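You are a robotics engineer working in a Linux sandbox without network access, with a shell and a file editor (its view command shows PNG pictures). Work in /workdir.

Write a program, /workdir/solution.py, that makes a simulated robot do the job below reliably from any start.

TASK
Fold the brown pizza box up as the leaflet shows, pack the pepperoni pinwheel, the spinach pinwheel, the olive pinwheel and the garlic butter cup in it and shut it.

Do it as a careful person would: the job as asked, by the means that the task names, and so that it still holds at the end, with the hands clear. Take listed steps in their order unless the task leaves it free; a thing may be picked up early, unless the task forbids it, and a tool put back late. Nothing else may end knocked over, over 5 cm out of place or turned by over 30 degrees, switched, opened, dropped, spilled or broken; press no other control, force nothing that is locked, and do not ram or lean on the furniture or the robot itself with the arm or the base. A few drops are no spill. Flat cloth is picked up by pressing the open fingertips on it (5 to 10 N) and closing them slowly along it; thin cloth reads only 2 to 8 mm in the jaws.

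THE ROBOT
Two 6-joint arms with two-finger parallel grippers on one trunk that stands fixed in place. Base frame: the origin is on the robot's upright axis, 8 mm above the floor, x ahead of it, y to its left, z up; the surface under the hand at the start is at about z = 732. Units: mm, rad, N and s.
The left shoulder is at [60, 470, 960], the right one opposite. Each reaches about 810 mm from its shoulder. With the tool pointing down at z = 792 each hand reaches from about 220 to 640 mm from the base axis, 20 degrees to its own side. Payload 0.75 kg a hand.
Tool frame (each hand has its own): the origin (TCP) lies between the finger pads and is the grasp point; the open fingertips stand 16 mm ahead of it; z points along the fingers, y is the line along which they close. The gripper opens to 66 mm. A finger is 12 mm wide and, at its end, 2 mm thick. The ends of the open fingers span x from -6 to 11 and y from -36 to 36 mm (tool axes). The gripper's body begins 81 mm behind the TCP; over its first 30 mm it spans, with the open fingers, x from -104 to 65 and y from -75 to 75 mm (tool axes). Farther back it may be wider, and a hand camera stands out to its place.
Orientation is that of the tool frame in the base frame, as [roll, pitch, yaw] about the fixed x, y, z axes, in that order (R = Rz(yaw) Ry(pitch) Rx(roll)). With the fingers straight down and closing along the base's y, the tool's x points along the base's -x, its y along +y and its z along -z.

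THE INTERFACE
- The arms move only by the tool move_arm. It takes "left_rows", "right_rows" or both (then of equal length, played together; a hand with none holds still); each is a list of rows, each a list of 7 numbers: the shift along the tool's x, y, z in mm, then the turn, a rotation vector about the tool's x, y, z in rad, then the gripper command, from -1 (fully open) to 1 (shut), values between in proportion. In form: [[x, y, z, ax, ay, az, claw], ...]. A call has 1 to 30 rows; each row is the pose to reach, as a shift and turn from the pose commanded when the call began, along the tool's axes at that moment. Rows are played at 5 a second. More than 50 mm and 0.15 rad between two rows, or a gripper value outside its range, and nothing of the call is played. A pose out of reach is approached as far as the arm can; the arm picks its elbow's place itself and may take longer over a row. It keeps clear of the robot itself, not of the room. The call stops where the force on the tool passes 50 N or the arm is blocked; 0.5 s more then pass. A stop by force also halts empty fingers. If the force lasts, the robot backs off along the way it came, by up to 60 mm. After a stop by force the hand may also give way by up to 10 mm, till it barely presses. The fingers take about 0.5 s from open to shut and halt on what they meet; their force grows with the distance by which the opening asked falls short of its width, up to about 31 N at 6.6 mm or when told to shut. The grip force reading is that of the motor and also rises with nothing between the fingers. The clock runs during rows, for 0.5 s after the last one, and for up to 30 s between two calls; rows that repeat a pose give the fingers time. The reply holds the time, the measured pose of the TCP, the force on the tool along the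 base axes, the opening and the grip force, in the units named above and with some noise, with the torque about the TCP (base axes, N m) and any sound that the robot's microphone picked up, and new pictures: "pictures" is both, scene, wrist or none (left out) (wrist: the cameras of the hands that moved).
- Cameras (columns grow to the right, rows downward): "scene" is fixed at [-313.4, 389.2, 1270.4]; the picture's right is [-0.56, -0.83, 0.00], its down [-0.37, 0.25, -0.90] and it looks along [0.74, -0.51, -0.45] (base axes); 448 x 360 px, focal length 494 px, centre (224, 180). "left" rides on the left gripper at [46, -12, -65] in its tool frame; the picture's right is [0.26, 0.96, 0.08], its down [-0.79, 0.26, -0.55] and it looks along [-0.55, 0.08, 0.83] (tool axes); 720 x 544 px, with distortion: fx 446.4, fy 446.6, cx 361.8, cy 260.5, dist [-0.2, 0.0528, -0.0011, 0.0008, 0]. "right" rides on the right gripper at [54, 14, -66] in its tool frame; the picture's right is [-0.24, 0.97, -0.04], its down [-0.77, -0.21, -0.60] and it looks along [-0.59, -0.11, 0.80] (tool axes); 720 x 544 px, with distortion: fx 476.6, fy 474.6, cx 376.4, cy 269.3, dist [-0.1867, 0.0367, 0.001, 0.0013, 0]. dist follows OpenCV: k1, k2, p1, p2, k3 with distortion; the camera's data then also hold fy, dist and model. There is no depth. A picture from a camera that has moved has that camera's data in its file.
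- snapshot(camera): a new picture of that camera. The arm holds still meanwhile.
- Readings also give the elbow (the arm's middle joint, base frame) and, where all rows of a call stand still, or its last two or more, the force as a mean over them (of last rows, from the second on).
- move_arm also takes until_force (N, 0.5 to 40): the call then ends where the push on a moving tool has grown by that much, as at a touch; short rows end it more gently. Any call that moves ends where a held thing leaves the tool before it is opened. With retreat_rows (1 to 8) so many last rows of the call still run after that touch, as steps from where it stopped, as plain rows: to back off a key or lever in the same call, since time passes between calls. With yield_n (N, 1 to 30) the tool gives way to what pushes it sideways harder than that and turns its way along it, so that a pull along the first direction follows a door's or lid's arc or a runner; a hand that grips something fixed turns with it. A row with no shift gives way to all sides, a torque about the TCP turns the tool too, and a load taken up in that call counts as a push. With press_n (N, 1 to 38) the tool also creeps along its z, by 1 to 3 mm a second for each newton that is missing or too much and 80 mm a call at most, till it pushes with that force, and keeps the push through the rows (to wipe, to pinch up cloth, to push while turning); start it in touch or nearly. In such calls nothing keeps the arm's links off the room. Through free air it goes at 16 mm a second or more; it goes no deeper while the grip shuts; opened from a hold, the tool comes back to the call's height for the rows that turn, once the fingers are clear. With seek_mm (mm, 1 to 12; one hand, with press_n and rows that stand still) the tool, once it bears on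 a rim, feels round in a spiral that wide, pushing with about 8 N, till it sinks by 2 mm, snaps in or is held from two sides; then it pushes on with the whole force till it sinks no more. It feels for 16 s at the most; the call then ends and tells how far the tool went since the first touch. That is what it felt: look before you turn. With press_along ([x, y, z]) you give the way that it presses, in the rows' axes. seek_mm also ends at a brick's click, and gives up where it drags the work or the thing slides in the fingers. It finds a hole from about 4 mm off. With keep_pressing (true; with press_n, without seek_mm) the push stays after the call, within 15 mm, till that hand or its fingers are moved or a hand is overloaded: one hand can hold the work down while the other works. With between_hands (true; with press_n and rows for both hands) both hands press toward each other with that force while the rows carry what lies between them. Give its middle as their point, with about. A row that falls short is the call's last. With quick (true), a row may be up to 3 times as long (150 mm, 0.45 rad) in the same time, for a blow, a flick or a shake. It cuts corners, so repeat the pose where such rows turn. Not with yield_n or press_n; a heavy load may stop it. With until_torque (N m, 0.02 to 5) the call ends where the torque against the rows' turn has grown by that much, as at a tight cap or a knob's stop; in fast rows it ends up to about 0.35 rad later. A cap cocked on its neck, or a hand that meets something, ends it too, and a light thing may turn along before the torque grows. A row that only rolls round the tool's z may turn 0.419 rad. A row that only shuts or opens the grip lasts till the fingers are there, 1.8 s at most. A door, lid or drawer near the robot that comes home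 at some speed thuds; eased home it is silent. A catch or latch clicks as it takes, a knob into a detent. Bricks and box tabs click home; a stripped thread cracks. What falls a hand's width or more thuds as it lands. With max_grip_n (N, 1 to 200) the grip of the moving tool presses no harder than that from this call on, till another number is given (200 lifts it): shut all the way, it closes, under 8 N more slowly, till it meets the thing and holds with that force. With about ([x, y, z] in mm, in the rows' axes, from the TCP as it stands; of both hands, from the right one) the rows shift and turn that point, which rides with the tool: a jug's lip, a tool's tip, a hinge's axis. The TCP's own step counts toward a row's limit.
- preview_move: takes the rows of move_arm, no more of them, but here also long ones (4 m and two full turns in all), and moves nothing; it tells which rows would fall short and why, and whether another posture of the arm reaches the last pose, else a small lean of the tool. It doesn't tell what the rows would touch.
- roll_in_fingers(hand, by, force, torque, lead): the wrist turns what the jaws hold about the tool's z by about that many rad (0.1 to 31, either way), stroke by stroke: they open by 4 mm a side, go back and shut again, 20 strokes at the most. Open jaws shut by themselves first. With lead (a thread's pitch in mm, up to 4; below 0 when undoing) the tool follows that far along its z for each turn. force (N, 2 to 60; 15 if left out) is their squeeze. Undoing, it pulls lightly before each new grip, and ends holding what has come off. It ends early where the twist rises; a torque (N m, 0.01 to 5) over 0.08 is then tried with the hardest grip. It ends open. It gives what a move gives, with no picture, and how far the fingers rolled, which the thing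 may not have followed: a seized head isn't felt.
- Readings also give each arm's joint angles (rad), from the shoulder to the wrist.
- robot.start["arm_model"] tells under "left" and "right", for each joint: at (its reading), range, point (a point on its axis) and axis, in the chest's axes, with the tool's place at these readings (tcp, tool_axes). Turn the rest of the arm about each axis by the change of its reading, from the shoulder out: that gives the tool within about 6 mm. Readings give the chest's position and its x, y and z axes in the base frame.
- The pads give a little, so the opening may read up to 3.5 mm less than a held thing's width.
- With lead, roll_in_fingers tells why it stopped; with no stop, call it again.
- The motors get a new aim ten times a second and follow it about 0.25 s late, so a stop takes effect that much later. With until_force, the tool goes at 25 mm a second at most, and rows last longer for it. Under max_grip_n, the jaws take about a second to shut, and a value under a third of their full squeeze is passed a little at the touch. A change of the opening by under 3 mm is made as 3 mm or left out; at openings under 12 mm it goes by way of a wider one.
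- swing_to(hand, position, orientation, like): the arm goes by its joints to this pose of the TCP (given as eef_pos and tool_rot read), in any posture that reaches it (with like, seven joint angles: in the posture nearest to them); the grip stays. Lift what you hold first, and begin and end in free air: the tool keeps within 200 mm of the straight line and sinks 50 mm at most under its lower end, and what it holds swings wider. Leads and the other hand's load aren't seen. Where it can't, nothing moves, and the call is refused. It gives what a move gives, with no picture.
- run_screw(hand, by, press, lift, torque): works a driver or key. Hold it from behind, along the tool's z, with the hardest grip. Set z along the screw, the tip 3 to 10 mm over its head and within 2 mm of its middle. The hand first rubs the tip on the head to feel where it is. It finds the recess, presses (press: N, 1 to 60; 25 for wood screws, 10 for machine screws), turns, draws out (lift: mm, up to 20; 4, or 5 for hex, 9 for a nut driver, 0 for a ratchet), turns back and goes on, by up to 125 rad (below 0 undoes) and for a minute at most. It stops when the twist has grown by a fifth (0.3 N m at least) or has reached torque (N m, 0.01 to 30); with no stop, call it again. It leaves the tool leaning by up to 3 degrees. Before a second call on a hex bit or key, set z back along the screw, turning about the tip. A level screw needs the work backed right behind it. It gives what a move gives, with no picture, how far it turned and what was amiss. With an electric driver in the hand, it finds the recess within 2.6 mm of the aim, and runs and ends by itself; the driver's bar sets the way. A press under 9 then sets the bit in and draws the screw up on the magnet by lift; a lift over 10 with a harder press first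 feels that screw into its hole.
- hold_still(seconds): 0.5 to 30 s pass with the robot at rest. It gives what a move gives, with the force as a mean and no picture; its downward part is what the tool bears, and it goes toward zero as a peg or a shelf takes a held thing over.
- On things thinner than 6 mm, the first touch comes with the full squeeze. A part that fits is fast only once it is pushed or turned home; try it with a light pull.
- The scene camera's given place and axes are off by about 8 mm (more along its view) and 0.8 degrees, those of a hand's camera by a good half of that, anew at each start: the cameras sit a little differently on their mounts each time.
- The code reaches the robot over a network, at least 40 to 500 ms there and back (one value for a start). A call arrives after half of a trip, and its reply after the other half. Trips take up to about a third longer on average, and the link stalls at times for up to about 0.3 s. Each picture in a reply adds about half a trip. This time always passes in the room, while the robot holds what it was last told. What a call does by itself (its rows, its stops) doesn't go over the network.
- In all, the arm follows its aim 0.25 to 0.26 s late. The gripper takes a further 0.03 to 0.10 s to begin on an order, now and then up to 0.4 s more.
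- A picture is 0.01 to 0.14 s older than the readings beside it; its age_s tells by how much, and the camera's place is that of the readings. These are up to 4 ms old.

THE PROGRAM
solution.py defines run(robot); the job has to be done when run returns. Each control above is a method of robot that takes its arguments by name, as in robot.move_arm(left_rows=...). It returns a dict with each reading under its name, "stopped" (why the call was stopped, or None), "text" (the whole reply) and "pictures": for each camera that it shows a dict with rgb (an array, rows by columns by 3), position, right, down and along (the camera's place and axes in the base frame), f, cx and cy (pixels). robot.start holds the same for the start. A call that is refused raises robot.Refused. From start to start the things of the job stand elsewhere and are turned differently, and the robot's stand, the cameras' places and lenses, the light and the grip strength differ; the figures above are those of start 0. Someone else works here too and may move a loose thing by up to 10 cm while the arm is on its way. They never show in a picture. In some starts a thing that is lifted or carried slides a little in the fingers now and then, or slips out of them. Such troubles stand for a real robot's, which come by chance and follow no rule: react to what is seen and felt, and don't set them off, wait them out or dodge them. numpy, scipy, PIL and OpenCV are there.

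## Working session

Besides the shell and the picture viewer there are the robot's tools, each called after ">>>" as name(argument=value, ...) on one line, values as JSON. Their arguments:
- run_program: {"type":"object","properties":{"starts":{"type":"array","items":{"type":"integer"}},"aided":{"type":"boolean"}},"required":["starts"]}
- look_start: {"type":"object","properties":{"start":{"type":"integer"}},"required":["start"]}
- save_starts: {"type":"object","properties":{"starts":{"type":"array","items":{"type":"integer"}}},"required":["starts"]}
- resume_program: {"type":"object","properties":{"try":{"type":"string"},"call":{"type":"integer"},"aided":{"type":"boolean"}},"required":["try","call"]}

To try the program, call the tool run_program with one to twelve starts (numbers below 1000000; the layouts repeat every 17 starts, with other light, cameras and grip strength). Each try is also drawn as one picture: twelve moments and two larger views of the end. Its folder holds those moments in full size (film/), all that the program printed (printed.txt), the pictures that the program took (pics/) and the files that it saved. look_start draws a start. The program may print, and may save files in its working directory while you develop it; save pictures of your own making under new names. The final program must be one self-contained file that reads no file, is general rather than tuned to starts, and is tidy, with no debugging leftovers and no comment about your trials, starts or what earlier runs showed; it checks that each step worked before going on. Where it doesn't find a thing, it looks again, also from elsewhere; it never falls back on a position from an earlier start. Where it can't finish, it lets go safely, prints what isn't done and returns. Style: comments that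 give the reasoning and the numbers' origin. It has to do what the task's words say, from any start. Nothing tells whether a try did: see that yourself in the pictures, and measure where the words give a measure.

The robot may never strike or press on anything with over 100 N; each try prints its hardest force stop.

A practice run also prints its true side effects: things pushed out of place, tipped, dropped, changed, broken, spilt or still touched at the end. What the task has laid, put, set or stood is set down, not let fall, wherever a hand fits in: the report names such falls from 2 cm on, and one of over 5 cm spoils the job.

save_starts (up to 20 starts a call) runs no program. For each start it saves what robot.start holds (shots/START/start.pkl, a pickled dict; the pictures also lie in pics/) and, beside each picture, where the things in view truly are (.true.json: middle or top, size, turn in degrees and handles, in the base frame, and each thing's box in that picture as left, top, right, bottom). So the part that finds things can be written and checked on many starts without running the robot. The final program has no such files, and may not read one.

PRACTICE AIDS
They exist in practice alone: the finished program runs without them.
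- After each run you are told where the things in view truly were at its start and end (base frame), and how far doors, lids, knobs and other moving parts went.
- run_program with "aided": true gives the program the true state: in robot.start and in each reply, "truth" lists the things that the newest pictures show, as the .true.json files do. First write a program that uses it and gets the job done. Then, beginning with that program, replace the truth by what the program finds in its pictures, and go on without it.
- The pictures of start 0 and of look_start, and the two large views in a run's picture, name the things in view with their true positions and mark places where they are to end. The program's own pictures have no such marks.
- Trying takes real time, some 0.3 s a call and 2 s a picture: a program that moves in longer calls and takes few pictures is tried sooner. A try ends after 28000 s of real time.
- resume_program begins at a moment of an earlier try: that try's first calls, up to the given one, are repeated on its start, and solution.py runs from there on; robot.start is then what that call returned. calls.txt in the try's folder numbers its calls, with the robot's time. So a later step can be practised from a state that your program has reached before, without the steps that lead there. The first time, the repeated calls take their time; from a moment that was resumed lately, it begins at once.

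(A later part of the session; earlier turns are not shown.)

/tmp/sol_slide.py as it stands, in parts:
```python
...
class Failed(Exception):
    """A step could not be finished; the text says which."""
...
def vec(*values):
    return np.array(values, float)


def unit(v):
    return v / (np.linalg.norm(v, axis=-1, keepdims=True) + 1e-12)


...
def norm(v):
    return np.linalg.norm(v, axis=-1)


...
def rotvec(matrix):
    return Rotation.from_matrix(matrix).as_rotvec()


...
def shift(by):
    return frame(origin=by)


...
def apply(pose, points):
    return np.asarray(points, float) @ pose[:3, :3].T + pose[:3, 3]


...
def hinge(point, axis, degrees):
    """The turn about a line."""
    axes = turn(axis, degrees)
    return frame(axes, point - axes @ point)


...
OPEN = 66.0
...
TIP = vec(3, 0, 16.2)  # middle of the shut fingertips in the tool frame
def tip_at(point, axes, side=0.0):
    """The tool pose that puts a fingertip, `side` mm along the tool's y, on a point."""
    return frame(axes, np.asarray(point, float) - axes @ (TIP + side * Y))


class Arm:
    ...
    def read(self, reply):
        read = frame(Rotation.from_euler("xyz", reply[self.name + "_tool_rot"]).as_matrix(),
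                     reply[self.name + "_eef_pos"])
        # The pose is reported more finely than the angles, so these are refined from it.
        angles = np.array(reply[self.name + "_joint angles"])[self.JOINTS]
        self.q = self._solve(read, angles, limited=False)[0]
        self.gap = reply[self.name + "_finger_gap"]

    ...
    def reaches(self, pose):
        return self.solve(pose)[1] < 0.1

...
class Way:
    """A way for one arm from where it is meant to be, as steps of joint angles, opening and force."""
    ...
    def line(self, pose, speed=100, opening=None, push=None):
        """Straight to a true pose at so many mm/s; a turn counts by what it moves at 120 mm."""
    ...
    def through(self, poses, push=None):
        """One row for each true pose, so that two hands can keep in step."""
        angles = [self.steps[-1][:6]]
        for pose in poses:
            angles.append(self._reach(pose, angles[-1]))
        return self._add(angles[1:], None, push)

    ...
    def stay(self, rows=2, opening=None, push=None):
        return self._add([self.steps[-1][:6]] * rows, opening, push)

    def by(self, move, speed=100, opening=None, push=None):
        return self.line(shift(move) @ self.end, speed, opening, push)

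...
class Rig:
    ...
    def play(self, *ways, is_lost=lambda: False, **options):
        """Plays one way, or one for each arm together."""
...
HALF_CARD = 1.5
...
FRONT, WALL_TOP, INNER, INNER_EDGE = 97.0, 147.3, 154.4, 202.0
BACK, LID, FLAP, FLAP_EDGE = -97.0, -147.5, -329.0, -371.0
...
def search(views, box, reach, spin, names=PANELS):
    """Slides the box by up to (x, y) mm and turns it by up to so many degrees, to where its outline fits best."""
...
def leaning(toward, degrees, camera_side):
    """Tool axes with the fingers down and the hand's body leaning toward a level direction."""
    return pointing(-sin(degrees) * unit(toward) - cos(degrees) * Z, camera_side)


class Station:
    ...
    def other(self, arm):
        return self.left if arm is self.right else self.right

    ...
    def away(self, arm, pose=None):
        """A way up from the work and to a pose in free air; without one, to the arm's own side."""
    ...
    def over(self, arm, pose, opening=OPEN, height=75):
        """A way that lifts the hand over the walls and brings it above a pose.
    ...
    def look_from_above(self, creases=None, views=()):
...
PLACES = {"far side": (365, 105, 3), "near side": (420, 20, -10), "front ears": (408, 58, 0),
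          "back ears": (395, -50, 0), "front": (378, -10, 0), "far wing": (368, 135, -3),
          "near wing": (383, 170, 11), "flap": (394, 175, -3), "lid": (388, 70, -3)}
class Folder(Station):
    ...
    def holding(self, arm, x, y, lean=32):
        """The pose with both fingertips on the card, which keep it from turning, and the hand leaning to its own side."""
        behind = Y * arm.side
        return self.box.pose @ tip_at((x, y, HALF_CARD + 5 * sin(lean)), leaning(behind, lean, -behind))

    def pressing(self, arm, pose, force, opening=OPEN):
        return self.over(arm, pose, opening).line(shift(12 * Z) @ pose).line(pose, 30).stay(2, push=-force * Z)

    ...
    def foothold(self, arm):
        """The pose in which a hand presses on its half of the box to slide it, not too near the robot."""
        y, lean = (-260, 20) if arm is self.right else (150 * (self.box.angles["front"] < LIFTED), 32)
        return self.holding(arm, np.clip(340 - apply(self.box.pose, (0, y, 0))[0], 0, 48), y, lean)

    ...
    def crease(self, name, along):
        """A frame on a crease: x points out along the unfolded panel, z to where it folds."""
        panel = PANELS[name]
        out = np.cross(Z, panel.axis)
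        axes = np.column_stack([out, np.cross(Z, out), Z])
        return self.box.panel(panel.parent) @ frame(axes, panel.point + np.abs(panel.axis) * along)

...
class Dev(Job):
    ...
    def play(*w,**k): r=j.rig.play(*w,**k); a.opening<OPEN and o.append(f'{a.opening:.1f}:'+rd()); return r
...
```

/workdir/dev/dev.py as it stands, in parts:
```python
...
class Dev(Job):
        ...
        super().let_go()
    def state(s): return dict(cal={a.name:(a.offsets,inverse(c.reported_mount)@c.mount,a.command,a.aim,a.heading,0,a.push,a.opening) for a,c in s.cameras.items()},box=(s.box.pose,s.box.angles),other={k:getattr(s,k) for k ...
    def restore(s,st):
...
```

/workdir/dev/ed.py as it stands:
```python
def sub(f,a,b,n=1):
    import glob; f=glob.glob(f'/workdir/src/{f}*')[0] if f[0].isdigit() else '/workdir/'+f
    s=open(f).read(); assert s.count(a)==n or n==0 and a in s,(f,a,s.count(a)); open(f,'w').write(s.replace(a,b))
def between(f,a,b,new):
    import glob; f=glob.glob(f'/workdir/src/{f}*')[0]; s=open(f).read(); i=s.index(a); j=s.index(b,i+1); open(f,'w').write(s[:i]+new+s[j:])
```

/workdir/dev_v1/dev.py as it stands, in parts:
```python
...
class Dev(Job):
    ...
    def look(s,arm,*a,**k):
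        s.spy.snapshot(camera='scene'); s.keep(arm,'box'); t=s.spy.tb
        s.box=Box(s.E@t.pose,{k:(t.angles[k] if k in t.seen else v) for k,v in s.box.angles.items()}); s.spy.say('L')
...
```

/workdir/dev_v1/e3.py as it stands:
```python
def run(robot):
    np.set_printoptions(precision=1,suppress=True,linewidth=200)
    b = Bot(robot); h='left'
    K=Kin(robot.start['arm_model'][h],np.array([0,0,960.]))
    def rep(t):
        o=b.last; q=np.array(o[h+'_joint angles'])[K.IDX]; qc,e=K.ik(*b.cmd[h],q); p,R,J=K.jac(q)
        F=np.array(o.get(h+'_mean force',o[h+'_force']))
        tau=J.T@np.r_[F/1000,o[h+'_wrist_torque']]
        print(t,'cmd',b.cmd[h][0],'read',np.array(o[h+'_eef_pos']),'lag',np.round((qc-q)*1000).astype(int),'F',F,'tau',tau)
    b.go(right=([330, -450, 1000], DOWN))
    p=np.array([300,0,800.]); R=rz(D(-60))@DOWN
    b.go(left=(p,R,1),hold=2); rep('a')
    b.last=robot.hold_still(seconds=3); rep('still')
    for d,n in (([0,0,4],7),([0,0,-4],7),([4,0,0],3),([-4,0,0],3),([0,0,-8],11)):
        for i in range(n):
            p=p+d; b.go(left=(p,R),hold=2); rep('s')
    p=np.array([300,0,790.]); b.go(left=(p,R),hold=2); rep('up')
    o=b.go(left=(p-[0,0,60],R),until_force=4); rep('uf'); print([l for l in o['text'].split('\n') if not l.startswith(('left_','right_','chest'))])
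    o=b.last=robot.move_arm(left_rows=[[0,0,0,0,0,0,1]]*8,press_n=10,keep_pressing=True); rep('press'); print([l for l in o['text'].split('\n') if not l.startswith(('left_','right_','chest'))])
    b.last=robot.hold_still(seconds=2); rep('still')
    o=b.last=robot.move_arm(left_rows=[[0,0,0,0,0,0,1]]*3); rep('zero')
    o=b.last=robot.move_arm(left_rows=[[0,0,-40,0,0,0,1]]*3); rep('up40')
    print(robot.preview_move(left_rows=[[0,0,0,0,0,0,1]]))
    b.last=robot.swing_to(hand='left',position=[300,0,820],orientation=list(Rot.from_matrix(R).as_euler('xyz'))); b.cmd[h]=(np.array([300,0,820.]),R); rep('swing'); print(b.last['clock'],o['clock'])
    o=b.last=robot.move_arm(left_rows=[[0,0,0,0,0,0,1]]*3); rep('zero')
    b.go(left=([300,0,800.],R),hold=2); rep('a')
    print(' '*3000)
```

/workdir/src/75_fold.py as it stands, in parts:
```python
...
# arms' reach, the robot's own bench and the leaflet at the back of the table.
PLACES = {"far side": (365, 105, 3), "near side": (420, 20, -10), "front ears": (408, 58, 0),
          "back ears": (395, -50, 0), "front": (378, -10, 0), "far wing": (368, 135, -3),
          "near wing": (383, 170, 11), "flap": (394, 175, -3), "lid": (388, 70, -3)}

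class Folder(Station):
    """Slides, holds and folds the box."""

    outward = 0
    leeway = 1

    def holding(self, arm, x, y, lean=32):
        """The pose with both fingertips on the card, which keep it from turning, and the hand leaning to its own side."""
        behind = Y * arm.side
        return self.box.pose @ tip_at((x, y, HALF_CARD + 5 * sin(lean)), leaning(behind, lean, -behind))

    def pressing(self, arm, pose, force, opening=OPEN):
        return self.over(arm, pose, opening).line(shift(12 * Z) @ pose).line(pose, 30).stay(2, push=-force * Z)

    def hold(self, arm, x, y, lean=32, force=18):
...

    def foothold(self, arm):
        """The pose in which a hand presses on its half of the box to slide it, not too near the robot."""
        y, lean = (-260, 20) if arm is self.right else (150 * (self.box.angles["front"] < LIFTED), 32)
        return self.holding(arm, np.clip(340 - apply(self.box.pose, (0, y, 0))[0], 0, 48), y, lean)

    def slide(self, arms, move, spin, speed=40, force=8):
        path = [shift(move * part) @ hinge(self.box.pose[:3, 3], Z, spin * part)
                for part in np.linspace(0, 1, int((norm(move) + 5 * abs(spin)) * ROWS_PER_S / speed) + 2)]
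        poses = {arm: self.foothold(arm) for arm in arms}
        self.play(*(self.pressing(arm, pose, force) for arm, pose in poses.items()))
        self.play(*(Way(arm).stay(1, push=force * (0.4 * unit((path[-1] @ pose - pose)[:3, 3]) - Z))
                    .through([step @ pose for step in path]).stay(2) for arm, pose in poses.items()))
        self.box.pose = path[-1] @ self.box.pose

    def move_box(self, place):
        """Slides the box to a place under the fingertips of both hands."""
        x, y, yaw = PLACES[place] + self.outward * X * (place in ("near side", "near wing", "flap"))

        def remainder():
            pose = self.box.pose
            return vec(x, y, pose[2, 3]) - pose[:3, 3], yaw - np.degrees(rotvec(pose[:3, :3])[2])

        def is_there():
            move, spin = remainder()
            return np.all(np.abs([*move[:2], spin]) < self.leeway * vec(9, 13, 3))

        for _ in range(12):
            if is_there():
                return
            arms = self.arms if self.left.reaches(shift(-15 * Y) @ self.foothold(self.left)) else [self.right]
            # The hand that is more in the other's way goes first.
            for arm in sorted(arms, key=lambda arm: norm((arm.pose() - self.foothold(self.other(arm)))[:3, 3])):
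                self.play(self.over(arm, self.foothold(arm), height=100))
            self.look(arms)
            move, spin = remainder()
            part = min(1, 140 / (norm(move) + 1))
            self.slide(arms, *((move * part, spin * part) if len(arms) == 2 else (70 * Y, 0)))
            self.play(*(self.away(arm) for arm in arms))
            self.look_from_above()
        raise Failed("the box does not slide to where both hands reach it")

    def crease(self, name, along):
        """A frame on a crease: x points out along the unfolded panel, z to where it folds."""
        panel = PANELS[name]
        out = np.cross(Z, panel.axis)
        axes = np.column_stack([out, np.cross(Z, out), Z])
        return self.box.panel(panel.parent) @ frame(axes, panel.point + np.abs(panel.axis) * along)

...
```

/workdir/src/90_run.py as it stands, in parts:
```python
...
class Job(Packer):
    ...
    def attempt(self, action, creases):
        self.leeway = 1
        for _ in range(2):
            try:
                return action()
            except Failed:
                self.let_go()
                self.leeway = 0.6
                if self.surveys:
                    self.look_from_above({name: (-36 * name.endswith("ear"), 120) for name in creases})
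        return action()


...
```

>>> resume_program(try="059_start125", call=83, aided=true)

```text
start 125: the program ran to its end; ended at 305 s after 55 calls; force stops 0; side effects: side order inner is still touched; picture: runs/068_start125/film.png
truly, at the start (base frame, mm): brown pizza box middle [312.0, -145.0, 750.0], turned 176.0 degrees; pepperoni pinwheel middle [297.0, 173.0, 758.0], turned 30.0 degrees; brown pizza box inside top [312.0, -147.0, 752.0], turned 176.0 degrees; spinach pinwheel middle [305.0, 87.0, 758.0], turned 81.0 degrees; olive pinwheel middle [530.0, 86.0, 758.0], turned -23.0 degrees; garlic butter cup middle [427.0, 187.0, 760.0], turned 34.0 degrees; brown pizza box inner wall middle [324.0, 34.0, 750.0], turned to 0.0 degrees (shut 90.0, open 0.0); brown pizza box left side middle [429.0, -153.0, 750.0], turned to 0.0 degrees (shut 90.0, open 0.0); brown pizza box left back ear middle [421.0, -275.0, 750.0], turned to 0.0 degrees (shut 90.0, open 0.0); brown pizza box wall top middle [322.0, 5.0, 750.0], turned to -0.0 degrees (shut 90.0, open 0.0); brown pizza box back wall middle [304.0, -267.0, 750.0], turned to -0.0 degrees (shut 90.0, open 0.0); brown pizza box left front ear middle [437.0, -31.0, 750.0], turned to -0.0 degrees (shut 90.0, open 0.0); brown pizza box front wall middle [320.0, -23.0, 750.0], turned to -0.0 degrees (shut 90.0, open 0.0); brown pizza box right side middle [195.0, -138.0, 750.0], turned to 0.0 degrees (shut 90.0, open 0.0); brown pizza box right back ear middle [187.0, -259.0, 750.0], turned to 0.0 degrees (shut 90.0, open 0.0); pizza box leaflet middle [646.0, -237.0, 882.0], turned -105.0 degrees
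truly, at the end (base frame, mm): brown pizza box middle [318.0, -117.0, 751.0], turned 176.0 degrees; pepperoni pinwheel middle [494.0, 390.0, 758.0], turned 71.0 degrees; brown pizza box inside top [318.0, -119.0, 752.0], turned 176.0 degrees; spinach pinwheel middle [413.0, 390.0, 758.0], turned 124.0 degrees; olive pinwheel middle [575.0, 473.0, 758.0], turned 17.0 degrees; garlic butter cup middle [568.0, 389.0, 760.0], turned 62.0 degrees; brown pizza box inner wall middle [330.0, 62.0, 751.0], turned to 0.2 degrees (shut 90.0, open 0.0); brown pizza box lid middle [302.0, -356.0, 750.0], turned to 0.0 degrees (shut 90.0, open 0.0); brown pizza box wall top middle [328.0, 34.0, 751.0], turned to -0.2 degrees (shut 90.0, open 0.0); brown pizza box left lid wing middle [409.0, -367.0, 751.0], turned to 0.1 degrees (shut 90.0, open 0.0); brown pizza box front wall middle [327.0, 5.0, 751.0], turned to 0.0 degrees (shut 90.0, open 0.0); brown pizza box back wall middle [310.0, -239.0, 750.0], turned to -0.0 degrees (shut 90.0, open 0.0); brown pizza box lid flap middle [295.0, -468.0, 751.0], turned to 0.0 degrees (shut 90.0, open 0.0); brown pizza box left back ear middle [427.0, -247.0, 751.0], turned to 0.0 degrees (shut 90.0, open 0.0); brown pizza box right lid wing middle [195.0, -352.0, 751.0], turned to 0.0 degrees (shut 90.0, open 0.0); brown pizza box right front ear middle [210.0, 13.0, 751.0], turned to 0.0 degrees (shut 90.0, open 0.0)
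truly, parts that move: brown pizza box inner wall turns from 90 (shut) to 0 (open) degrees: 0 at the start, 0 to 0.3 on the way, 0.2 at the end; brown pizza box left side turns from 90 (shut) to 0 (open) degrees: 0 at the start, 0 to 0 on the way, 0 at the end; brown pizza box left back ear turns from 90 (shut) to 0 (open) degrees: 0 at the start, 0 to 0 on the way, 0 at the end; brown pizza box wall top turns from 90 (shut) to 0 (open) degrees: -0 at the start, -0.3 to -0 on the way, -0.2 at the end; brown pizza box back wall turns from 90 (shut) to 0 (open) degrees: -0 at the start, -0 to -0 on the way, -0 at the end; brown pizza box left front ear turns from 90 (shut) to 0 (open) degrees: -0 at the start, -0 to -0 on the way, 0 at the end; brown pizza box front wall turns from 90 (shut) to 0 (open) degrees: -0 at the start, -0 to -0 on the way, 0 at the end; brown pizza box right side turns from 90 (shut) to 0 (open) degrees: 0 at the start, 0 to 0 on the way, 0 at the end
```

```bash
cd /workdir && grep SLIDE runs/068*/printed.txt; ./lg 068_125 STEP SLIDE 190; grep -B1 'SLIDE 4 ' runs/068*/printed.txt | cut -c1-190
```

```text
SLIDE 40 8 [1.7 7.3 0.6]
SLIDE 12 8 [1.  5.  0.1]
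SLIDE 4 8 [0.1 0.1 0. ]
SLIDE 12 4 [ 0.8  5.1 -0. ]
SLIDE 12 16 [0.  0.3 0. ]
SLIDE 100 8 [ 2.4  9.  -0.1]
SLIDE 4 16 [0. 0. 0.]
SLIDE 12 2 [ 0.2  1.  -0.1]
STEP slidetest call 85
[87 189s] P slidetest:1907 r[41 -260 99] d[0.4 -0.4 0.1] F[1 -0 3] g65.9/0.0 | 312 -145 750 yaw -4
[88 192s] P slidetest:1907 l[15 150 99] d[-0.9 -0.5 0.4] F[-4 5 2] g65.9/0.0 | 312 -146 750 yaw -4
[90 196s] P slide:1044 l[15 149 2] d[-1.1 -1.1 -2.2] F[-1 1 16] g65.9/0.1 r[39 -262 0] d[-1.2 -2.1 -3] F[1 -0 7] g65.9/0.0
[91 199s] P slide:1045 l[22 192 3] d[-1.4 1.1 -1.5] F[2 -8 2] g65.9/0.1 r[45 -219 0] d[-3.1 0.4 -2.9] F[-4 -2 4] g65.9/0.1 | 314 -138 751 yaw -4
SLIDE 40 8 [1.7 7.3 0.6]
[104 233s] P slide:1045 l[ 20. 193.   2.] d[-0.7  2.7 -2.3] F[ 3. -7.  1.] g65.9/0.3 r[  42. -220.   -0.] d[-3.1 -0.2 -3.6] F[-4. -2.  5.] g65.9/0.1 | 315 -133 751 yaw -4  
SLIDE 4 8 [0.1 0.1 0. ]
--
[129 290s] P slide:1045 l[ 16. 194.   2.] d[-1.2  3.1 -2.5] F[ 1. -8.  8.] g65.9/0.2 r[  39. -222.   -1.] d[-3.3 -2.4 -4. ] F[-6. -8. 14.] g65.9/0.0 | 318 -119 751 yaw -4  
SLIDE 4 16 [0. 0. 0.]
```

```bash
cd /workdir; python3 - <<'E'
exec(open('/workdir/dev/ed.py').read())
between('75','    def foothold(','    def crease(','''    def foothold(self, arm):
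        """The pose in which a hand takes its half of the box along.

        It presses on the card, not too near the robot, or else stands against its end of the box.
        """
        is_up = self.box.angles["front" if arm is self.left else "flap"] > 30
        if not self.slippery:
            y, lean = (-260, 20) if arm is self.right else (0 if is_up else 150, 32)
            return self.holding(arm, np.clip(340 - apply(self.box.pose, (0, y, 0))[0], 0, 48), y, lean)
        if arm is self.left:
            y, z, lean = (FRONT + HALF_CARD, 9, 7) if is_up else (INNER_EDGE, -1, 7)
        else:
            y, z, lean = (FLAP - HALF_CARD, -1, 14) if is_up else (FLAP_EDGE, -1, 7)
        return self.box.pose @ tip_at((15, y, z), leaning(arm.side * Y, lean, -X), arm.side * OPEN / 2)

    def slide(self, arms, move, spin):
        path = [shift(move * part) @ hinge(self.box.pose[:3, 3], Z, spin * part)
                for part in np.linspace(0, 1, int((norm(move) + 5 * abs(spin)) / 8) + 2)]
        poses = {arm: self.foothold(arm) for arm in arms}
        outward = {arm: self.slippery * arm.side * self.box.pose[:3, 1] for arm in arms}
        gap, ways = 10 + self.overhang, []
        for arm, pose in poses.items():
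            down = 5 * (apply(pose, TIP + arm.side * OPEN / 2 * Y)[2] < self.table + 5) if self.slippery else 8
            ways.append(self.pressing(arm, shift(gap * outward[arm]) @ pose, down))
        self.play(*ways)
        self.play(*(Way(arm).line(pose, 15)
                    .stay(3, push=arm.push - 5 * outward[arm] + 3 * unit((path[-1] @ pose - pose)[:3, 3]))
                    .through([step @ pose for step in path]).stay(2).by(gap * outward[arm], 30, push=arm.push / 3)
                    for arm, pose in poses.items()))
        self.box.pose = path[-1] @ self.box.pose
        self.play(*(self.away(arm) for arm in arms))

    def move_box(self, place):
        """Slides the box to a place with both hands, in goes of up to 140 mm with a look after each."""
        x, y, yaw = PLACES[place] + self.outward * X * (place in ("near side", "near wing", "flap"))
        for _ in range(12):
            begin = self.box.pose[:3, 3]
            move, spin = vec(x, y, begin[2]) - begin, yaw - np.degrees(rotvec(self.box.pose[:3, :3])[2])
            if np.all(np.abs([*move[:2], spin]) < self.leeway * vec(9, 13, 3)):
                return
            part = min(1, 140 / (norm(move) + 1))
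            arms, move, spin = self.arms, move * part, spin * part
            if not self.left.reaches(shift(100 * Z - 15 * Y) @ self.foothold(self.left)):
                arms, move, spin = [self.right], 70 * Y, 0
            # The hand that is more in the other's way goes first.
            for arm in sorted(arms, key=lambda arm: norm((arm.pose() - self.foothold(self.other(arm)))[:3, 3])):
                self.play(self.over(arm, self.foothold(arm), height=100))
            self.look(arms)
            if norm(self.box.pose[:3, 3] - begin) < 10:
                self.slide(arms, move, spin)
                self.look_from_above()
                if norm(begin + move - self.box.pose[:3, 3]) > 15 + 0.5 * norm(move):
                    self.slippery = not self.slippery
        raise Failed("the box does not slide to where both hands reach it")

''')
sub('75','    leeway = 1\n','    leeway = 1\n    slippery = False\n')
sub('dev/dev.py',"('E','food','outward')","('E','food','outward','slippery')")
E
python3 - <<'E'
import re,glob,numpy as np
for d in sorted(glob.glob('/workdir/runs/05[89]*')):
    L=open(d+'/printed.txt').read().split('\n'); o=[]; S=[l for l in L if ' P slide:' in l]
    for a,b in list(zip(S[::2],S[1::2]))[:14]:
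        f=lambda l:(np.array(re.search(r' r\[(.*?)\]',l)[1].split(),float),np.array(l.split('|')[1].split()[:2],float))
        (h0,p0),(h1,p1)=f(a),f(b); o.append('%d/%d'%(np.hypot(*(p1-p0)),np.hypot(*(h1-h0)[:2])))
    print(d[-3:],*o)
E
```

```text
120 129/141 127/139 108/115 80/75 40/43 129/135 22/22 27/59 18/18 99/106
121 139/141 136/144 29/33 95/86 43/44 135/137 21/20 39/62 25/21 105/108
122 104/140 107/140 68/85 14/17 66/78 12/17 32/44 9/11 111/134 32/36 31/59 6/12 2/15 3/14
126 49/72 120/141 119/136 56/63 94/84 60/52 122/134 25/27 48/92 21/15 6/5 95/112 14/13
131 125/139 130/137 88/92 82/80 43/57 129/135 23/24 62/65 38/61 21/15 104/110
132 142/143 127/124 14/6 92/79 37/45 10/4 141/142 26/25 26/54 36/23 101/102
119 143/146 103/105 92/85 41/47 138/139 18/17 42/66 23/22 116/118
123 142/147 104/110 91/86 45/46 136/138 25/25 139/141 136/139 139/142 136/138
125 22/141 21/141 23/139 24/138 18/139 19/136 20/120 15/102 14/87 11/72 9/59 7/52 6/44 5/38
127 115/139 116/138 23/26 70/78 41/54 117/136 26/29 39/65 9/7 6/3 90/107
128 143/144 122/124
129 105/136 117/136 21/23 72/80 41/51 115/134 25/26 31/61 12/11 82/101 14/18
130 138/139 137/136 93/83 38/44 23/71 136/138 19/19 34/65 30/25 109/113
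134 15/70 13/71 13/72 15/72 13/71 35/144 33/145 36/143 35/141 35/140 34/140 29/118 25/88 19/63
135 100/136 102/137 55/73 13/20 70/78 14/17 31/44 7/10
```

```bash
cd /workdir && python3 - <<'E'
exec(open('/workdir/dev/ed.py').read())
sub('75','(395, -50, 0)','(386, -50, 4)'); sub('75','(408, 58, 0)','(403, 58, -3)'); sub('75','(420, 20, -10)','(420, 20, -11)')
sub('75','''        for _ in range(12):
            begin = self''','''        finals = 0
        for _ in range(14):
            begin = self''')
sub('75','''                if norm(begin + move - self.box.pose[:3, 3]) > 15 + 0.5 * norm(move):
''','''                finals += part == 1
                if norm(begin + move - self.box.pose[:3, 3]) > 15 + 0.4 * norm(move) or finals == 4:
''')
sub('90','self.leeway = 0.6','self.leeway, self.slippery = 0.6, False')
sub('mock',"j.surveys=[(0,[])]","j.surveys=[(0,[])]; j.slippery='SLIP' in os.environ")
sub('mock',"        for i in range(n):\n","        for i in sorted({*range(0,n,3),n-1}):\n")
E
./mk centre-open,shut >/dev/null; ./win | cut -c1-80 | paste - - | sed -n 2,4p; (SLIP=1 CMD=16 ./mock -l14 | grep -E "slide|move_box|FAILED|Error|cmd|seconds" | cut -c1-200 | head -20) & CMD=16 OFF=-9,13,-3 ./mock -l11 | grep -E "slide|move_box|FAILED|Error|cmd|seconds" | cut -c1-200 | head; wait
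```

```text
nside 420.0 20.0 -11 [(81, 'r:hold'), (23, 'l:raise_panel'), (45, 'r:hold')] bes	    joint (0.06, 5, 'l:walk_under', -1, -1, 1)
fears 403.0 58.0 -3 [(17, 'l:bend'), (22, 'l:bend'), (68, 'r:hold')] best 403.0 	    joint (0.04, 1, 'l:bend', 1, -1, -1)
bears 386.0 -50.0 4 [(22, 'r:bend'), (6, 'r:bend'), (-7, 'r:bend')] best 386.0 -	    joint (0.07, 1, 'r:bend', 1, 1, 1)
   roll_over:1284 <module>:67 {'box': 0.04} l:fFE l:far tab l:front l:inner   FAILED the right hand cannot reach [296. 101. 800.] [('roll_over', 1286), ('lock_tabs', 1295), ('line', 234)]
seconds 658.2
   bend:1176 raise_panel:1193 {'hands': 22.66} l:lid flap open shut seconds 1273.0
```

```bash
cd /workdir && python3 - <<'E'
exec(open('/workdir/dev/ed.py').read())
sub('75','(394, 175, -3)','(388, 175, 0)'); sub('75','(383, 170, 11)','(386, 170, 9)'); sub('75','(388, 70, -3)','(388, 70, -1)'); sub('75','(378, -10, 0)','(379, -12, 1)')
sub('75','vec(9, 13, 3)','vec(8, 11, 3)')
sub('win','tol=(8,12,3)','tol=(8,11,3)'); sub('win','pl[0]+sx*9,pl[1]+sy*13','pl[0]+sx*8,pl[1]+sy*11')
E
./mk centre-open,shut >/dev/null; ./win | cut -c1-88 | paste - - | sed -n 6,12p; ./mk all
```

```text
roll 379.0 -12.0 1 [(3, 'l:right_sides'), (0, 'r:lock_tabs'), (39, 'l:bend')] best 379.0	    joint (0.02, 1, 'r:lock_tabs', 1, 1, -1)
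back 368.0 135.0 -3 [(18, 'r:raise_back'), (80, 'r:raise_back'), (53, 'r:walk_under')] b	    joint (0.34, 1, 'r:raise_back', 1, 1, 1)
fwing 368.0 135.0 -3 [(24, 'r:prise_up'), (67, 'l:hold'), (10, 'r:walk_under')] best 368	    joint (0.1, 1, 'r:walk_under', 1, 1, 1)
nwing 386.0 170.0 9 [(57, 'l:hold'), (17, 'r:raise_panel'), (40, 'l:hold')] best 386.0 1	    joint (0.03, 5, 'r:walk_under', -1, 1, -1)
flap 388.0 175.0 0 [(81, 'l:hold'), (72, 'r:bend'), (22, 'r:walk_under')] best 388.0 175	    joint (0.24, 1, 'l:hold', 1, -1, 1)
open 388.0 70.0 -1 [(52, 'r:raise_back'), (97, 'r:prise_up'), (28, 'r:walk_under')] best	    joint (0.41, 1, 'l:hold', 1, -1, -1)
shut 388.0 70.0 -1 [(69, 'r:shut'), (103, 'l:shut'), (90, 'r:shut')] best 388.0 70.0 -1 	    joint (0.29, 1, 'r:shut', 1, 1, 1)
```

>>> run_program(starts=[123,125,130,134,135], aided=true)

```text
start 123: the program ran to its end; ended at 1293 s after 477 calls; force stops 0; side effects: side order front is still touched; side order roll is still touched; side order inner is still touched; picture: runs/069_start123/film.png
truly, at the start (base frame, mm): brown pizza box middle [421.0, -136.0, 745.0], turned -170.0 degrees; pepperoni pinwheel middle [293.0, 83.0, 753.0], turned 144.0 degrees; brown pizza box inside top [421.0, -138.0, 747.0], turned -170.0 degrees; spinach pinwheel middle [373.0, 191.0, 753.0], turned 77.0 degrees; olive pinwheel middle [643.0, 177.0, 753.0], turned -59.0 degrees; garlic butter cup middle [454.0, 173.0, 754.0], turned -47.0 degrees; brown pizza box right front ear middle [285.0, -35.0, 745.0], turned to -0.0 degrees (shut 90.0, open 0.0); brown pizza box right side middle [306.0, -156.0, 745.0], turned to 0.0 degrees (shut 90.0, open 0.0); brown pizza box front wall middle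 [401.0, -16.0, 745.0], turned to -0.0 degrees (shut 90.0, open 0.0); brown pizza box wall top middle [396.0, 13.0, 745.0], turned to -0.0 degrees (shut 90.0, open 0.0); brown pizza box inner wall middle [391.0, 41.0, 745.0], turned to 0.0 degrees (shut 90.0, open 0.0); brown pizza box right back ear middle [326.0, -276.0, 745.0], turned to 0.0 degrees (shut 90.0, open 0.0); brown pizza box back wall middle [442.0, -257.0, 745.0], turned to -0.0 degrees (shut 90.0, open 0.0); brown pizza box left front ear middle [516.0, 4.0, 745.0], turned to -0.0 degrees (shut 90.0, open 0.0); brown pizza box left side middle [537.0, -116.0, 745.0], turned to 0.0 degrees (shut 90.0, open 0.0); brown pizza box left back ear middle [557.0, -237.0, 745.0], turned to 0.0 degrees (shut 90.0, open 0.0)
truly, at the end (base frame, mm): brown pizza box middle [372.0, -18.0, 749.0], turned -173.0 degrees; brown pizza box inside top [372.0, -20.0, 751.0], turned -173.0 degrees; brown pizza box front wall middle [359.0, 78.0, 775.0], turned to 90.4 degrees (shut 90.0, open 0.0); brown pizza box inner wall middle [360.0, 71.0, 776.0], turned to 99.5 degrees (shut 90.0, open 0.0); brown pizza box wall top middle [358.0, 74.0, 801.0], turned to 81.0 degrees (shut 90.0, open 0.0); brown pizza box right side middle [280.0, -29.0, 771.0], turned to 91.5 degrees (shut 90.0, open 0.0); brown pizza box left side middle [460.0, -7.0, 779.0], turned to 91.5 degrees (shut 90.0, open 0.0); brown pizza box left back ear middle [443.0, -103.0, 777.0], turned to 91.2 degrees (shut 90.0, open 0.0); brown pizza box right back ear middle [319.0, -116.0, 771.0], turned to 95.1 degrees (shut 90.0, open 0.0); brown pizza box back wall middle [386.0, -139.0, 750.0], turned to 0.9 degrees (shut 90.0, open 0.0); brown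 pizza box lid middle [400.0, -256.0, 752.0], turned to -0.0 degrees (shut 90.0, open 0.0); brown pizza box left lid wing middle [506.0, -246.0, 757.0], turned to 0.2 degrees (shut 90.0, open 0.0); brown pizza box right lid wing middle [294.0, -272.0, 747.0], turned to 0.3 degrees (shut 90.0, open 0.0); pizza box leaflet middle [705.0, -113.0, 876.0], turned -81.0 degrees; brown pizza box lid flap middle [413.0, -367.0, 753.0], turned to 0.0 degrees (shut 90.0, open 0.0)
truly, parts that move: brown pizza box right front ear turns from 90 (shut) to 0 (open) degrees: -0 at the start, -25.6 to 139.2 on the way, 89.9 at the end; brown pizza box right side turns from 90 (shut) to 0 (open) degrees: 0 at the start, 0 to 145.5 on the way, 91.5 at the end; brown pizza box front wall turns from 90 (shut) to 0 (open) degrees: -0 at the start, -0 to 91.5 on the way, 90.4 at the end; brown pizza box wall top turns from 90 (shut) to 0 (open) degrees: -0 at the start, -0.1 to 97.5 on the way, 81 at the end; brown pizza box inner wall turns from 90 (shut) to 0 (open) degrees: 0 at the start, 0 to 111.5 on the way, 99.5 at the end; brown pizza box right back ear turns from 90 (shut) to 0 (open) degrees: 0 at the start, -25.6 to 161.6 on the way, 95.1 at the end; brown pizza box back wall turns from 90 (shut) to 0 (open) degrees: -0 at the start, -0.1 to 1.6 on the way, 0.9 at the end; brown pizza box left front ear turns from 90 (shut) to 0 (open) degrees: -0 at the start, -23 to 138.3 on the way, 89.9 at the end

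start 125: the program ran to its end; ended at 1953 s after 765 calls; force stops 0; side effects: none; picture: runs/069_start125/film.png
truly, at the start (base frame, mm): brown pizza box middle [312.0, -145.0, 750.0], turned 176.0 degrees; pepperoni pinwheel middle [297.0, 173.0, 758.0], turned 30.0 degrees; brown pizza box inside top [312.0, -147.0, 752.0], turned 176.0 degrees; spinach pinwheel middle [305.0, 87.0, 758.0], turned 81.0 degrees; olive pinwheel middle [530.0, 86.0, 758.0], turned -23.0 degrees; garlic butter cup middle [427.0, 187.0, 760.0], turned 34.0 degrees; brown pizza box inner wall middle [324.0, 34.0, 750.0], turned to 0.0 degrees (shut 90.0, open 0.0); brown pizza box left side middle [429.0, -153.0, 750.0], turned to 0.0 degrees (shut 90.0, open 0.0); brown pizza box left back ear middle [421.0, -275.0, 750.0], turned to 0.0 degrees (shut 90.0, open 0.0); brown pizza box wall top middle [322.0, 5.0, 750.0], turned to -0.0 degrees (shut 90.0, open 0.0); brown pizza box back wall middle [304.0, -267.0, 750.0], turned to -0.0 degrees (shut 90.0, open 0.0); brown pizza box left front ear middle [437.0, -31.0, 750.0], turned to -0.0 degrees (shut 90.0, open 0.0); brown pizza box front wall middle [320.0, -23.0, 750.0], turned to -0.0 degrees (shut 90.0, open 0.0); brown pizza box right side middle [195.0, -138.0, 750.0], turned to 0.0 degrees (shut 90.0, open 0.0); brown pizza box right back ear middle [187.0, -259.0, 750.0], turned to 0.0 degrees (shut 90.0, open 0.0); pizza box leaflet middle [646.0, -237.0, 882.0], turned -105.0 degrees
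truly, at the end (base frame, mm): brown pizza box middle [384.0, 62.0, 750.0], turned 179.0 degrees; brown pizza box wall top middle [386.0, 156.0, 802.0], turned to 89.3 degrees (shut 90.0, open 0.0); brown pizza box front wall middle [386.0, 159.0, 776.0], turned to 89.4 degrees (shut 90.0, open 0.0); brown pizza box inner wall middle [386.0, 152.0, 776.0], turned to 89.9 degrees (shut 90.0, open 0.0); brown pizza box lid flap middle [386.0, 148.0, 774.0], turned to 86.5 degrees (shut 90.0, open 0.0); brown pizza box lid middle [384.0, 56.0, 798.0], turned to 93.5 degrees (shut 90.0, open 0.0); brown pizza box right side middle [292.0, 64.0, 776.0], turned to 89.6 degrees (shut 90.0, open 0.0); brown pizza box right lid wing middle [296.0, 61.0, 778.0], turned to 88.1 degrees (shut 90.0, open 0.0); pizza box leaflet middle [652.0, -239.0, 882.0], turned -104.0 degrees; brown pizza box left side middle [475.0, 60.0, 776.0], turned to 89.6 degrees (shut 90.0, open 0.0); brown pizza box left lid wing middle [471.0, 56.0, 778.0], turned to 88.3 degrees (shut 90.0, open 0.0); brown pizza box back wall middle [381.0, -35.0, 776.0], turned to 88.6 degrees (shut 90.0, open 0.0)
truly, parts that move: brown pizza box inner wall turns from 90 (shut) to 0 (open) degrees: 0 at the start, -0.1 to 108.7 on the way, 89.9 at the end; brown pizza box left side turns from 90 (shut) to 0 (open) degrees: 0 at the start, 0 to 143.3 on the way, 89.6 at the end; brown pizza box left back ear turns from 90 (shut) to 0 (open) degrees: 0 at the start, -20 to 157.1 on the way, 91.5 at the end; brown pizza box wall top turns from 90 (shut) to 0 (open) degrees: -0 at the start, -0.1 to 97.2 on the way, 89.3 at the end; brown pizza box back wall turns from 90 (shut) to 0 (open) degrees: -0 at the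 start, -0 to 90.6 on the way, 88.6 at the end; brown pizza box left front ear turns from 90 (shut) to 0 (open) degrees: -0 at the start, -20 to 135.8 on the way, 89.6 at the end; brown pizza box front wall turns from 90 (shut) to 0 (open) degrees: -0 at the start, -0 to 91.5 on the way, 89.4 at the end; brown pizza box right side turns from 90 (shut) to 0 (open) degrees: 0 at the start, 0 to 143.8 on the way, 89.6 at the end

start 130: the program ran to its end; ended at 1793 s after 721 calls; force stops 0; side effects: none; picture: runs/069_start130/film.png
truly, at the start (base frame, mm): brown pizza box middle [291.0, -163.0, 732.0], turned -179.0 degrees; pepperoni pinwheel middle [449.0, 191.0, 740.0], turned 29.0 degrees; brown pizza box inside top [292.0, -164.0, 733.0], turned -179.0 degrees; spinach pinwheel middle [525.0, 41.0, 740.0], turned -83.0 degrees; olive pinwheel middle [384.0, 157.0, 740.0], turned -150.0 degrees; garlic butter cup middle [243.0, 131.0, 741.0], turned -52.0 degrees; brown pizza box left side middle [409.0, -161.0, 732.0], turned to 0.0 degrees (shut 90.0, open 0.0); brown pizza box left back ear middle [410.0, -283.0, 732.0], turned to 0.0 degrees (shut 90.0, open 0.0); brown pizza box back wall middle [293.0, -285.0, 732.0], turned to -0.0 degrees (shut 90.0, open 0.0); brown pizza box left front ear middle [407.0, -39.0, 732.0], turned to -0.0 degrees (shut 90.0, open 0.0); pizza box leaflet middle [611.0, -264.0, 863.0], turned -87.0 degrees; brown pizza box front wall middle [290.0, -40.0, 732.0], turned to -0.0 degrees (shut 90.0, open 0.0); brown pizza box wall top middle [290.0, -11.0, 732.0], turned to -0.0 degrees (shut 90.0, open 0.0); brown pizza box inner wall middle [290.0, 17.0, 732.0], turned to 0.0 degrees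 (shut 90.0, open 0.0); brown pizza box left lid wing middle [401.0, -404.0, 732.0], turned to 0.0 degrees (shut 90.0, open 0.0); brown pizza box lid middle [294.0, -402.0, 732.0], turned to 0.0 degrees (shut 90.0, open 0.0)
truly, at the end (base frame, mm): brown pizza box middle [388.0, 75.0, 732.0], turned 180.0 degrees; brown pizza box wall top middle [388.0, 169.0, 783.0], turned to 89.1 degrees (shut 90.0, open 0.0); brown pizza box front wall middle [388.0, 172.0, 758.0], turned to 89.4 degrees (shut 90.0, open 0.0); brown pizza box lid flap middle [388.0, 160.0, 765.0], turned to 88.0 degrees (shut 90.0, open 0.0); brown pizza box lid middle [388.0, 68.0, 784.0], turned to 91.6 degrees (shut 90.0, open 0.0); pizza box leaflet middle [636.0, -263.0, 863.0], turned -90.0 degrees; brown pizza box right lid wing middle [302.0, 72.0, 764.0], turned to 93.6 degrees (shut 90.0, open 0.0); brown pizza box right side middle [296.0, 75.0, 758.0], turned to 89.5 degrees (shut 90.0, open 0.0); brown pizza box left lid wing middle [475.0, 72.0, 764.0], turned to 89.9 degrees (shut 90.0, open 0.0); brown pizza box left side middle [480.0, 75.0, 758.0], turned to 89.5 degrees (shut 90.0, open 0.0); brown pizza box back wall middle [388.0, -23.0, 758.0], turned to 87.5 degrees (shut 90.0, open 0.0)
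truly, parts that move: brown pizza box left side turns from 90 (shut) to 0 (open) degrees: 0 at the start, 0 to 145.2 on the way, 89.5 at the end; brown pizza box left back ear turns from 90 (shut) to 0 (open) degrees: 0 at the start, -25.2 to 157.3 on the way, 90.3 at the end; brown pizza box back wall turns from 90 (shut) to 0 (open) degrees: -0 at the start, -0 to 90.6 on the way, 87.5 at the end; brown pizza box left front ear turns from 90 (shut) to 0 (open) degrees: -0 at the start, -25.2 to 138.9 on the way, 89.6 at the end; brown pizza box front wall turns from 90 (shut) to 0 (open) degrees: -0 at the start, -0 to 91.1 on the way, 89.4 at the end; brown pizza box wall top turns from 90 (shut) to 0 (open) degrees: -0 at the start, -0.1 to 97.3 on the way, 89.1 at the end; brown pizza box inner wall turns from 90 (shut) to 0 (open) degrees: 0 at the start, 0 to 107 on the way, 90.1 at the end; brown pizza box left lid wing turns from 90 (shut) to 0 (open) degrees: 0 at the start, 0 to 150.8 on the way, 89.9 at the end

start 134: the program ran to its end; ended at 284 s after 131 calls; force stops 0; side effects: none; picture: runs/069_start134/film.png
truly, at the start (base frame, mm): brown pizza box middle [348.0, -289.0, 734.0], turned 164.0 degrees; pepperoni pinwheel middle [554.0, 44.0, 742.0], turned 82.0 degrees; brown pizza box inside top [347.0, -290.0, 736.0], turned 164.0 degrees; spinach pinwheel middle [430.0, 63.0, 742.0], turned 151.0 degrees; olive pinwheel middle [469.0, -36.0, 742.0], turned 133.0 degrees; garlic butter cup middle [325.0, 100.0, 744.0], turned 145.0 degrees; brown pizza box front wall middle [381.0, -171.0, 734.0], turned to -0.0 degrees (shut 90.0, open 0.0); brown pizza box wall top middle [389.0, -144.0, 734.0], turned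 to -0.0 degrees (shut 90.0, open 0.0); brown pizza box inner wall middle [397.0, -116.0, 734.0], turned to 0.0 degrees (shut 90.0, open 0.0); brown pizza box right front ear middle [269.0, -139.0, 734.0], turned to -0.0 degrees (shut 90.0, open 0.0); brown pizza box left front ear middle [494.0, -203.0, 734.0], turned to -0.0 degrees (shut 90.0, open 0.0); brown pizza box right side middle [235.0, -256.0, 734.0], turned to 0.0 degrees (shut 90.0, open 0.0); brown pizza box left side middle [460.0, -321.0, 734.0], turned to 0.0 degrees (shut 90.0, open 0.0); brown pizza box back wall middle [314.0, -406.0, 734.0], turned to -0.0 degrees (shut 90.0, open 0.0); brown pizza box right back ear middle [201.0, -373.0, 734.0], turned to 0.0 degrees (shut 90.0, open 0.0); brown pizza box left back ear middle [426.0, -438.0, 734.0], turned to 0.0 degrees (shut 90.0, open 0.0)
truly, at the end (base frame, mm): brown pizza box middle [348.0, -289.0, 734.0], turned 164.0 degrees; pepperoni pinwheel middle [633.0, 8.0, 742.0], turned 82.0 degrees; brown pizza box inside top [347.0, -290.0, 736.0], turned 164.0 degrees; spinach pinwheel middle [487.0, 398.0, 742.0], turned -171.0 degrees; olive pinwheel middle [469.0, -36.0, 742.0], turned 133.0 degrees; garlic butter cup middle [565.0, 399.0, 744.0], turned -172.0 degrees; brown pizza box back wall middle [314.0, -406.0, 734.0], turned to -0.0 degrees (shut 90.0, open 0.0); brown pizza box left side middle [460.0, -321.0, 734.0], turned to 0.0 degrees (shut 90.0, open 0.0); brown pizza box left back ear middle [426.0, -438.0, 734.0], turned to 0.0 degrees (shut 90.0, open 0.0); brown pizza box right side middle [235.0, -256.0, 734.0], turned to 0.0 degrees (shut 90.0, open 0.0); brown pizza box right back ear middle [201.0, -373.0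, 734.0], turned to 0.0 degrees (shut 90.0, open 0.0); brown pizza box front wall middle [381.0, -171.0, 734.0], turned to -0.0 degrees (shut 90.0, open 0.0); brown pizza box left front ear middle [494.0, -203.0, 734.0], turned to -0.0 degrees (shut 90.0, open 0.0); brown pizza box wall top middle [389.0, -144.0, 734.0], turned to -0.0 degrees (shut 90.0, open 0.0); brown pizza box right front ear middle [269.0, -139.0, 734.0], turned to -0.0 degrees (shut 90.0, open 0.0); brown pizza box inner wall middle [397.0, -116.0, 734.0], turned to 0.0 degrees (shut 90.0, open 0.0)
truly, parts that move: brown pizza box front wall turns from 90 (shut) to 0 (open) degrees: -0 at the start, -0 to -0 on the way, -0 at the end; brown pizza box wall top turns from 90 (shut) to 0 (open) degrees: -0 at the start, -0 to -0 on the way, -0 at the end; brown pizza box inner wall turns from 90 (shut) to 0 (open) degrees: 0 at the start, 0 to 0 on the way, 0 at the end; brown pizza box right front ear turns from 90 (shut) to 0 (open) degrees: -0 at the start, -0 to -0 on the way, -0 at the end; brown pizza box left front ear turns from 90 (shut) to 0 (open) degrees: -0 at the start, -0 to -0 on the way, -0 at the end; brown pizza box right side turns from 90 (shut) to 0 (open) degrees: 0 at the start, 0 to 0 on the way, 0 at the end; brown pizza box left side turns from 90 (shut) to 0 (open) degrees: 0 at the start, 0 to 0 on the way, 0 at the end; brown pizza box back wall turns from 90 (shut) to 0 (open) degrees: -0 at the start, -0 to -0 on the way, -0 at the end

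start 135: the program ran to its end; ended at 2286 s after 773 calls; force stops 0; side effects: none; picture: runs/069_start135/film.png
truly, at the start (base frame, mm): brown pizza box middle [320.0, -168.0, 750.0], turned -178.0 degrees; pepperoni pinwheel middle [511.0, 148.0, 759.0], turned -9.0 degrees; brown pizza box inside top [320.0, -170.0, 751.0], turned -178.0 degrees; spinach pinwheel middle [319.0, 66.0, 759.0], turned -29.0 degrees; olive pinwheel middle [441.0, 13.0, 759.0], turned -143.0 degrees; garlic butter cup middle [423.0, 157.0, 759.0], turned 50.0 degrees; brown pizza box left side middle [437.0, -164.0, 750.0], turned to 0.0 degrees (shut 90.0, open 0.0); brown pizza box left front ear middle [433.0, -41.0, 750.0], turned to -0.0 degrees (shut 90.0, open 0.0); brown pizza box front wall middle [316.0, -46.0, 750.0], turned to -0.0 degrees (shut 90.0, open 0.0); brown pizza box left back ear middle [442.0, -285.0, 750.0], turned to 0.0 degrees (shut 90.0, open 0.0); brown pizza box back wall middle [325.0, -290.0, 750.0], turned to -0.0 degrees (shut 90.0, open 0.0); brown pizza box wall top middle [315.0, -17.0, 750.0], turned to -0.0 degrees (shut 90.0, open 0.0); brown pizza box inner wall middle [314.0, 12.0, 750.0], turned to 0.0 degrees (shut 90.0, open 0.0); pizza box leaflet middle [616.0, -278.0, 881.0], turned -95.0 degrees; brown pizza box left lid wing middle [436.0, -407.0, 750.0], turned to 0.0 degrees (shut 90.0, open 0.0); brown pizza box lid middle [329.0, -407.0, 750.0], turned to 0.0 degrees (shut 90.0, open 0.0)
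truly, at the end (base frame, mm): brown pizza box middle [376.0, 65.0, 750.0], turned 178.0 degrees; brown pizza box wall top middle [379.0, 159.0, 801.0], turned to 89.6 degrees (shut 90.0, open 0.0); brown pizza box front wall middle [379.0, 162.0, 776.0], turned to 89.4 degrees (shut 90.0, open 0.0); brown pizza box inner wall middle [379.0, 155.0, 776.0], turned to 89.6 degrees (shut 90.0, open 0.0); brown pizza box lid flap middle [378.0, 151.0, 778.0], turned to 87.1 degrees (shut 90.0, open 0.0); pizza box leaflet middle [619.0, -278.0, 881.0], turned -95.0 degrees; brown pizza box lid middle [376.0, 58.0, 800.0], turned to 92.6 degrees (shut 90.0, open 0.0); brown pizza box right side middle [284.0, 68.0, 776.0], turned to 89.6 degrees (shut 90.0, open 0.0); brown pizza box right lid wing middle [289.0, 64.0, 780.0], turned to 89.2 degrees (shut 90.0, open 0.0); brown pizza box left lid wing middle [463.0, 59.0, 780.0], turned to 89.7 degrees (shut 90.0, open 0.0); brown pizza box left side middle [468.0, 63.0, 776.0], turned to 89.6 degrees (shut 90.0, open 0.0); brown pizza box back wall middle [373.0, -32.0, 776.0], turned to 87.8 degrees (shut 90.0, open 0.0)
truly, parts that move: brown pizza box left side turns from 90 (shut) to 0 (open) degrees: 0 at the start, 0 to 146.8 on the way, 89.6 at the end; brown pizza box left front ear turns from 90 (shut) to 0 (open) degrees: -0 at the start, -27.9 to 136.3 on the way, 89.6 at the end; brown pizza box front wall turns from 90 (shut) to 0 (open) degrees: -0 at the start, -0 to 90.5 on the way, 89.4 at the end; brown pizza box left back ear turns from 90 (shut) to 0 (open) degrees: 0 at the start, -27.9 to 154.9 on the way, 91.6 at the end; brown pizza box back wall turns from 90 (shut) to 0 (open) degrees: -0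 at the start, -0 to 90.6 on the way, 87.8 at the end; brown pizza box wall top turns from 90 (shut) to 0 (open) degrees: -0 at the start, -0.1 to 97.6 on the way, 89.6 at the end; brown pizza box inner wall turns from 90 (shut) to 0 (open) degrees: 0 at the start, 0 to 109.6 on the way, 89.6 at the end; brown pizza box left lid wing turns from 90 (shut) to 0 (open) degrees: 0 at the start, 0 to 151.2 on the way, 89.7 at the end
```

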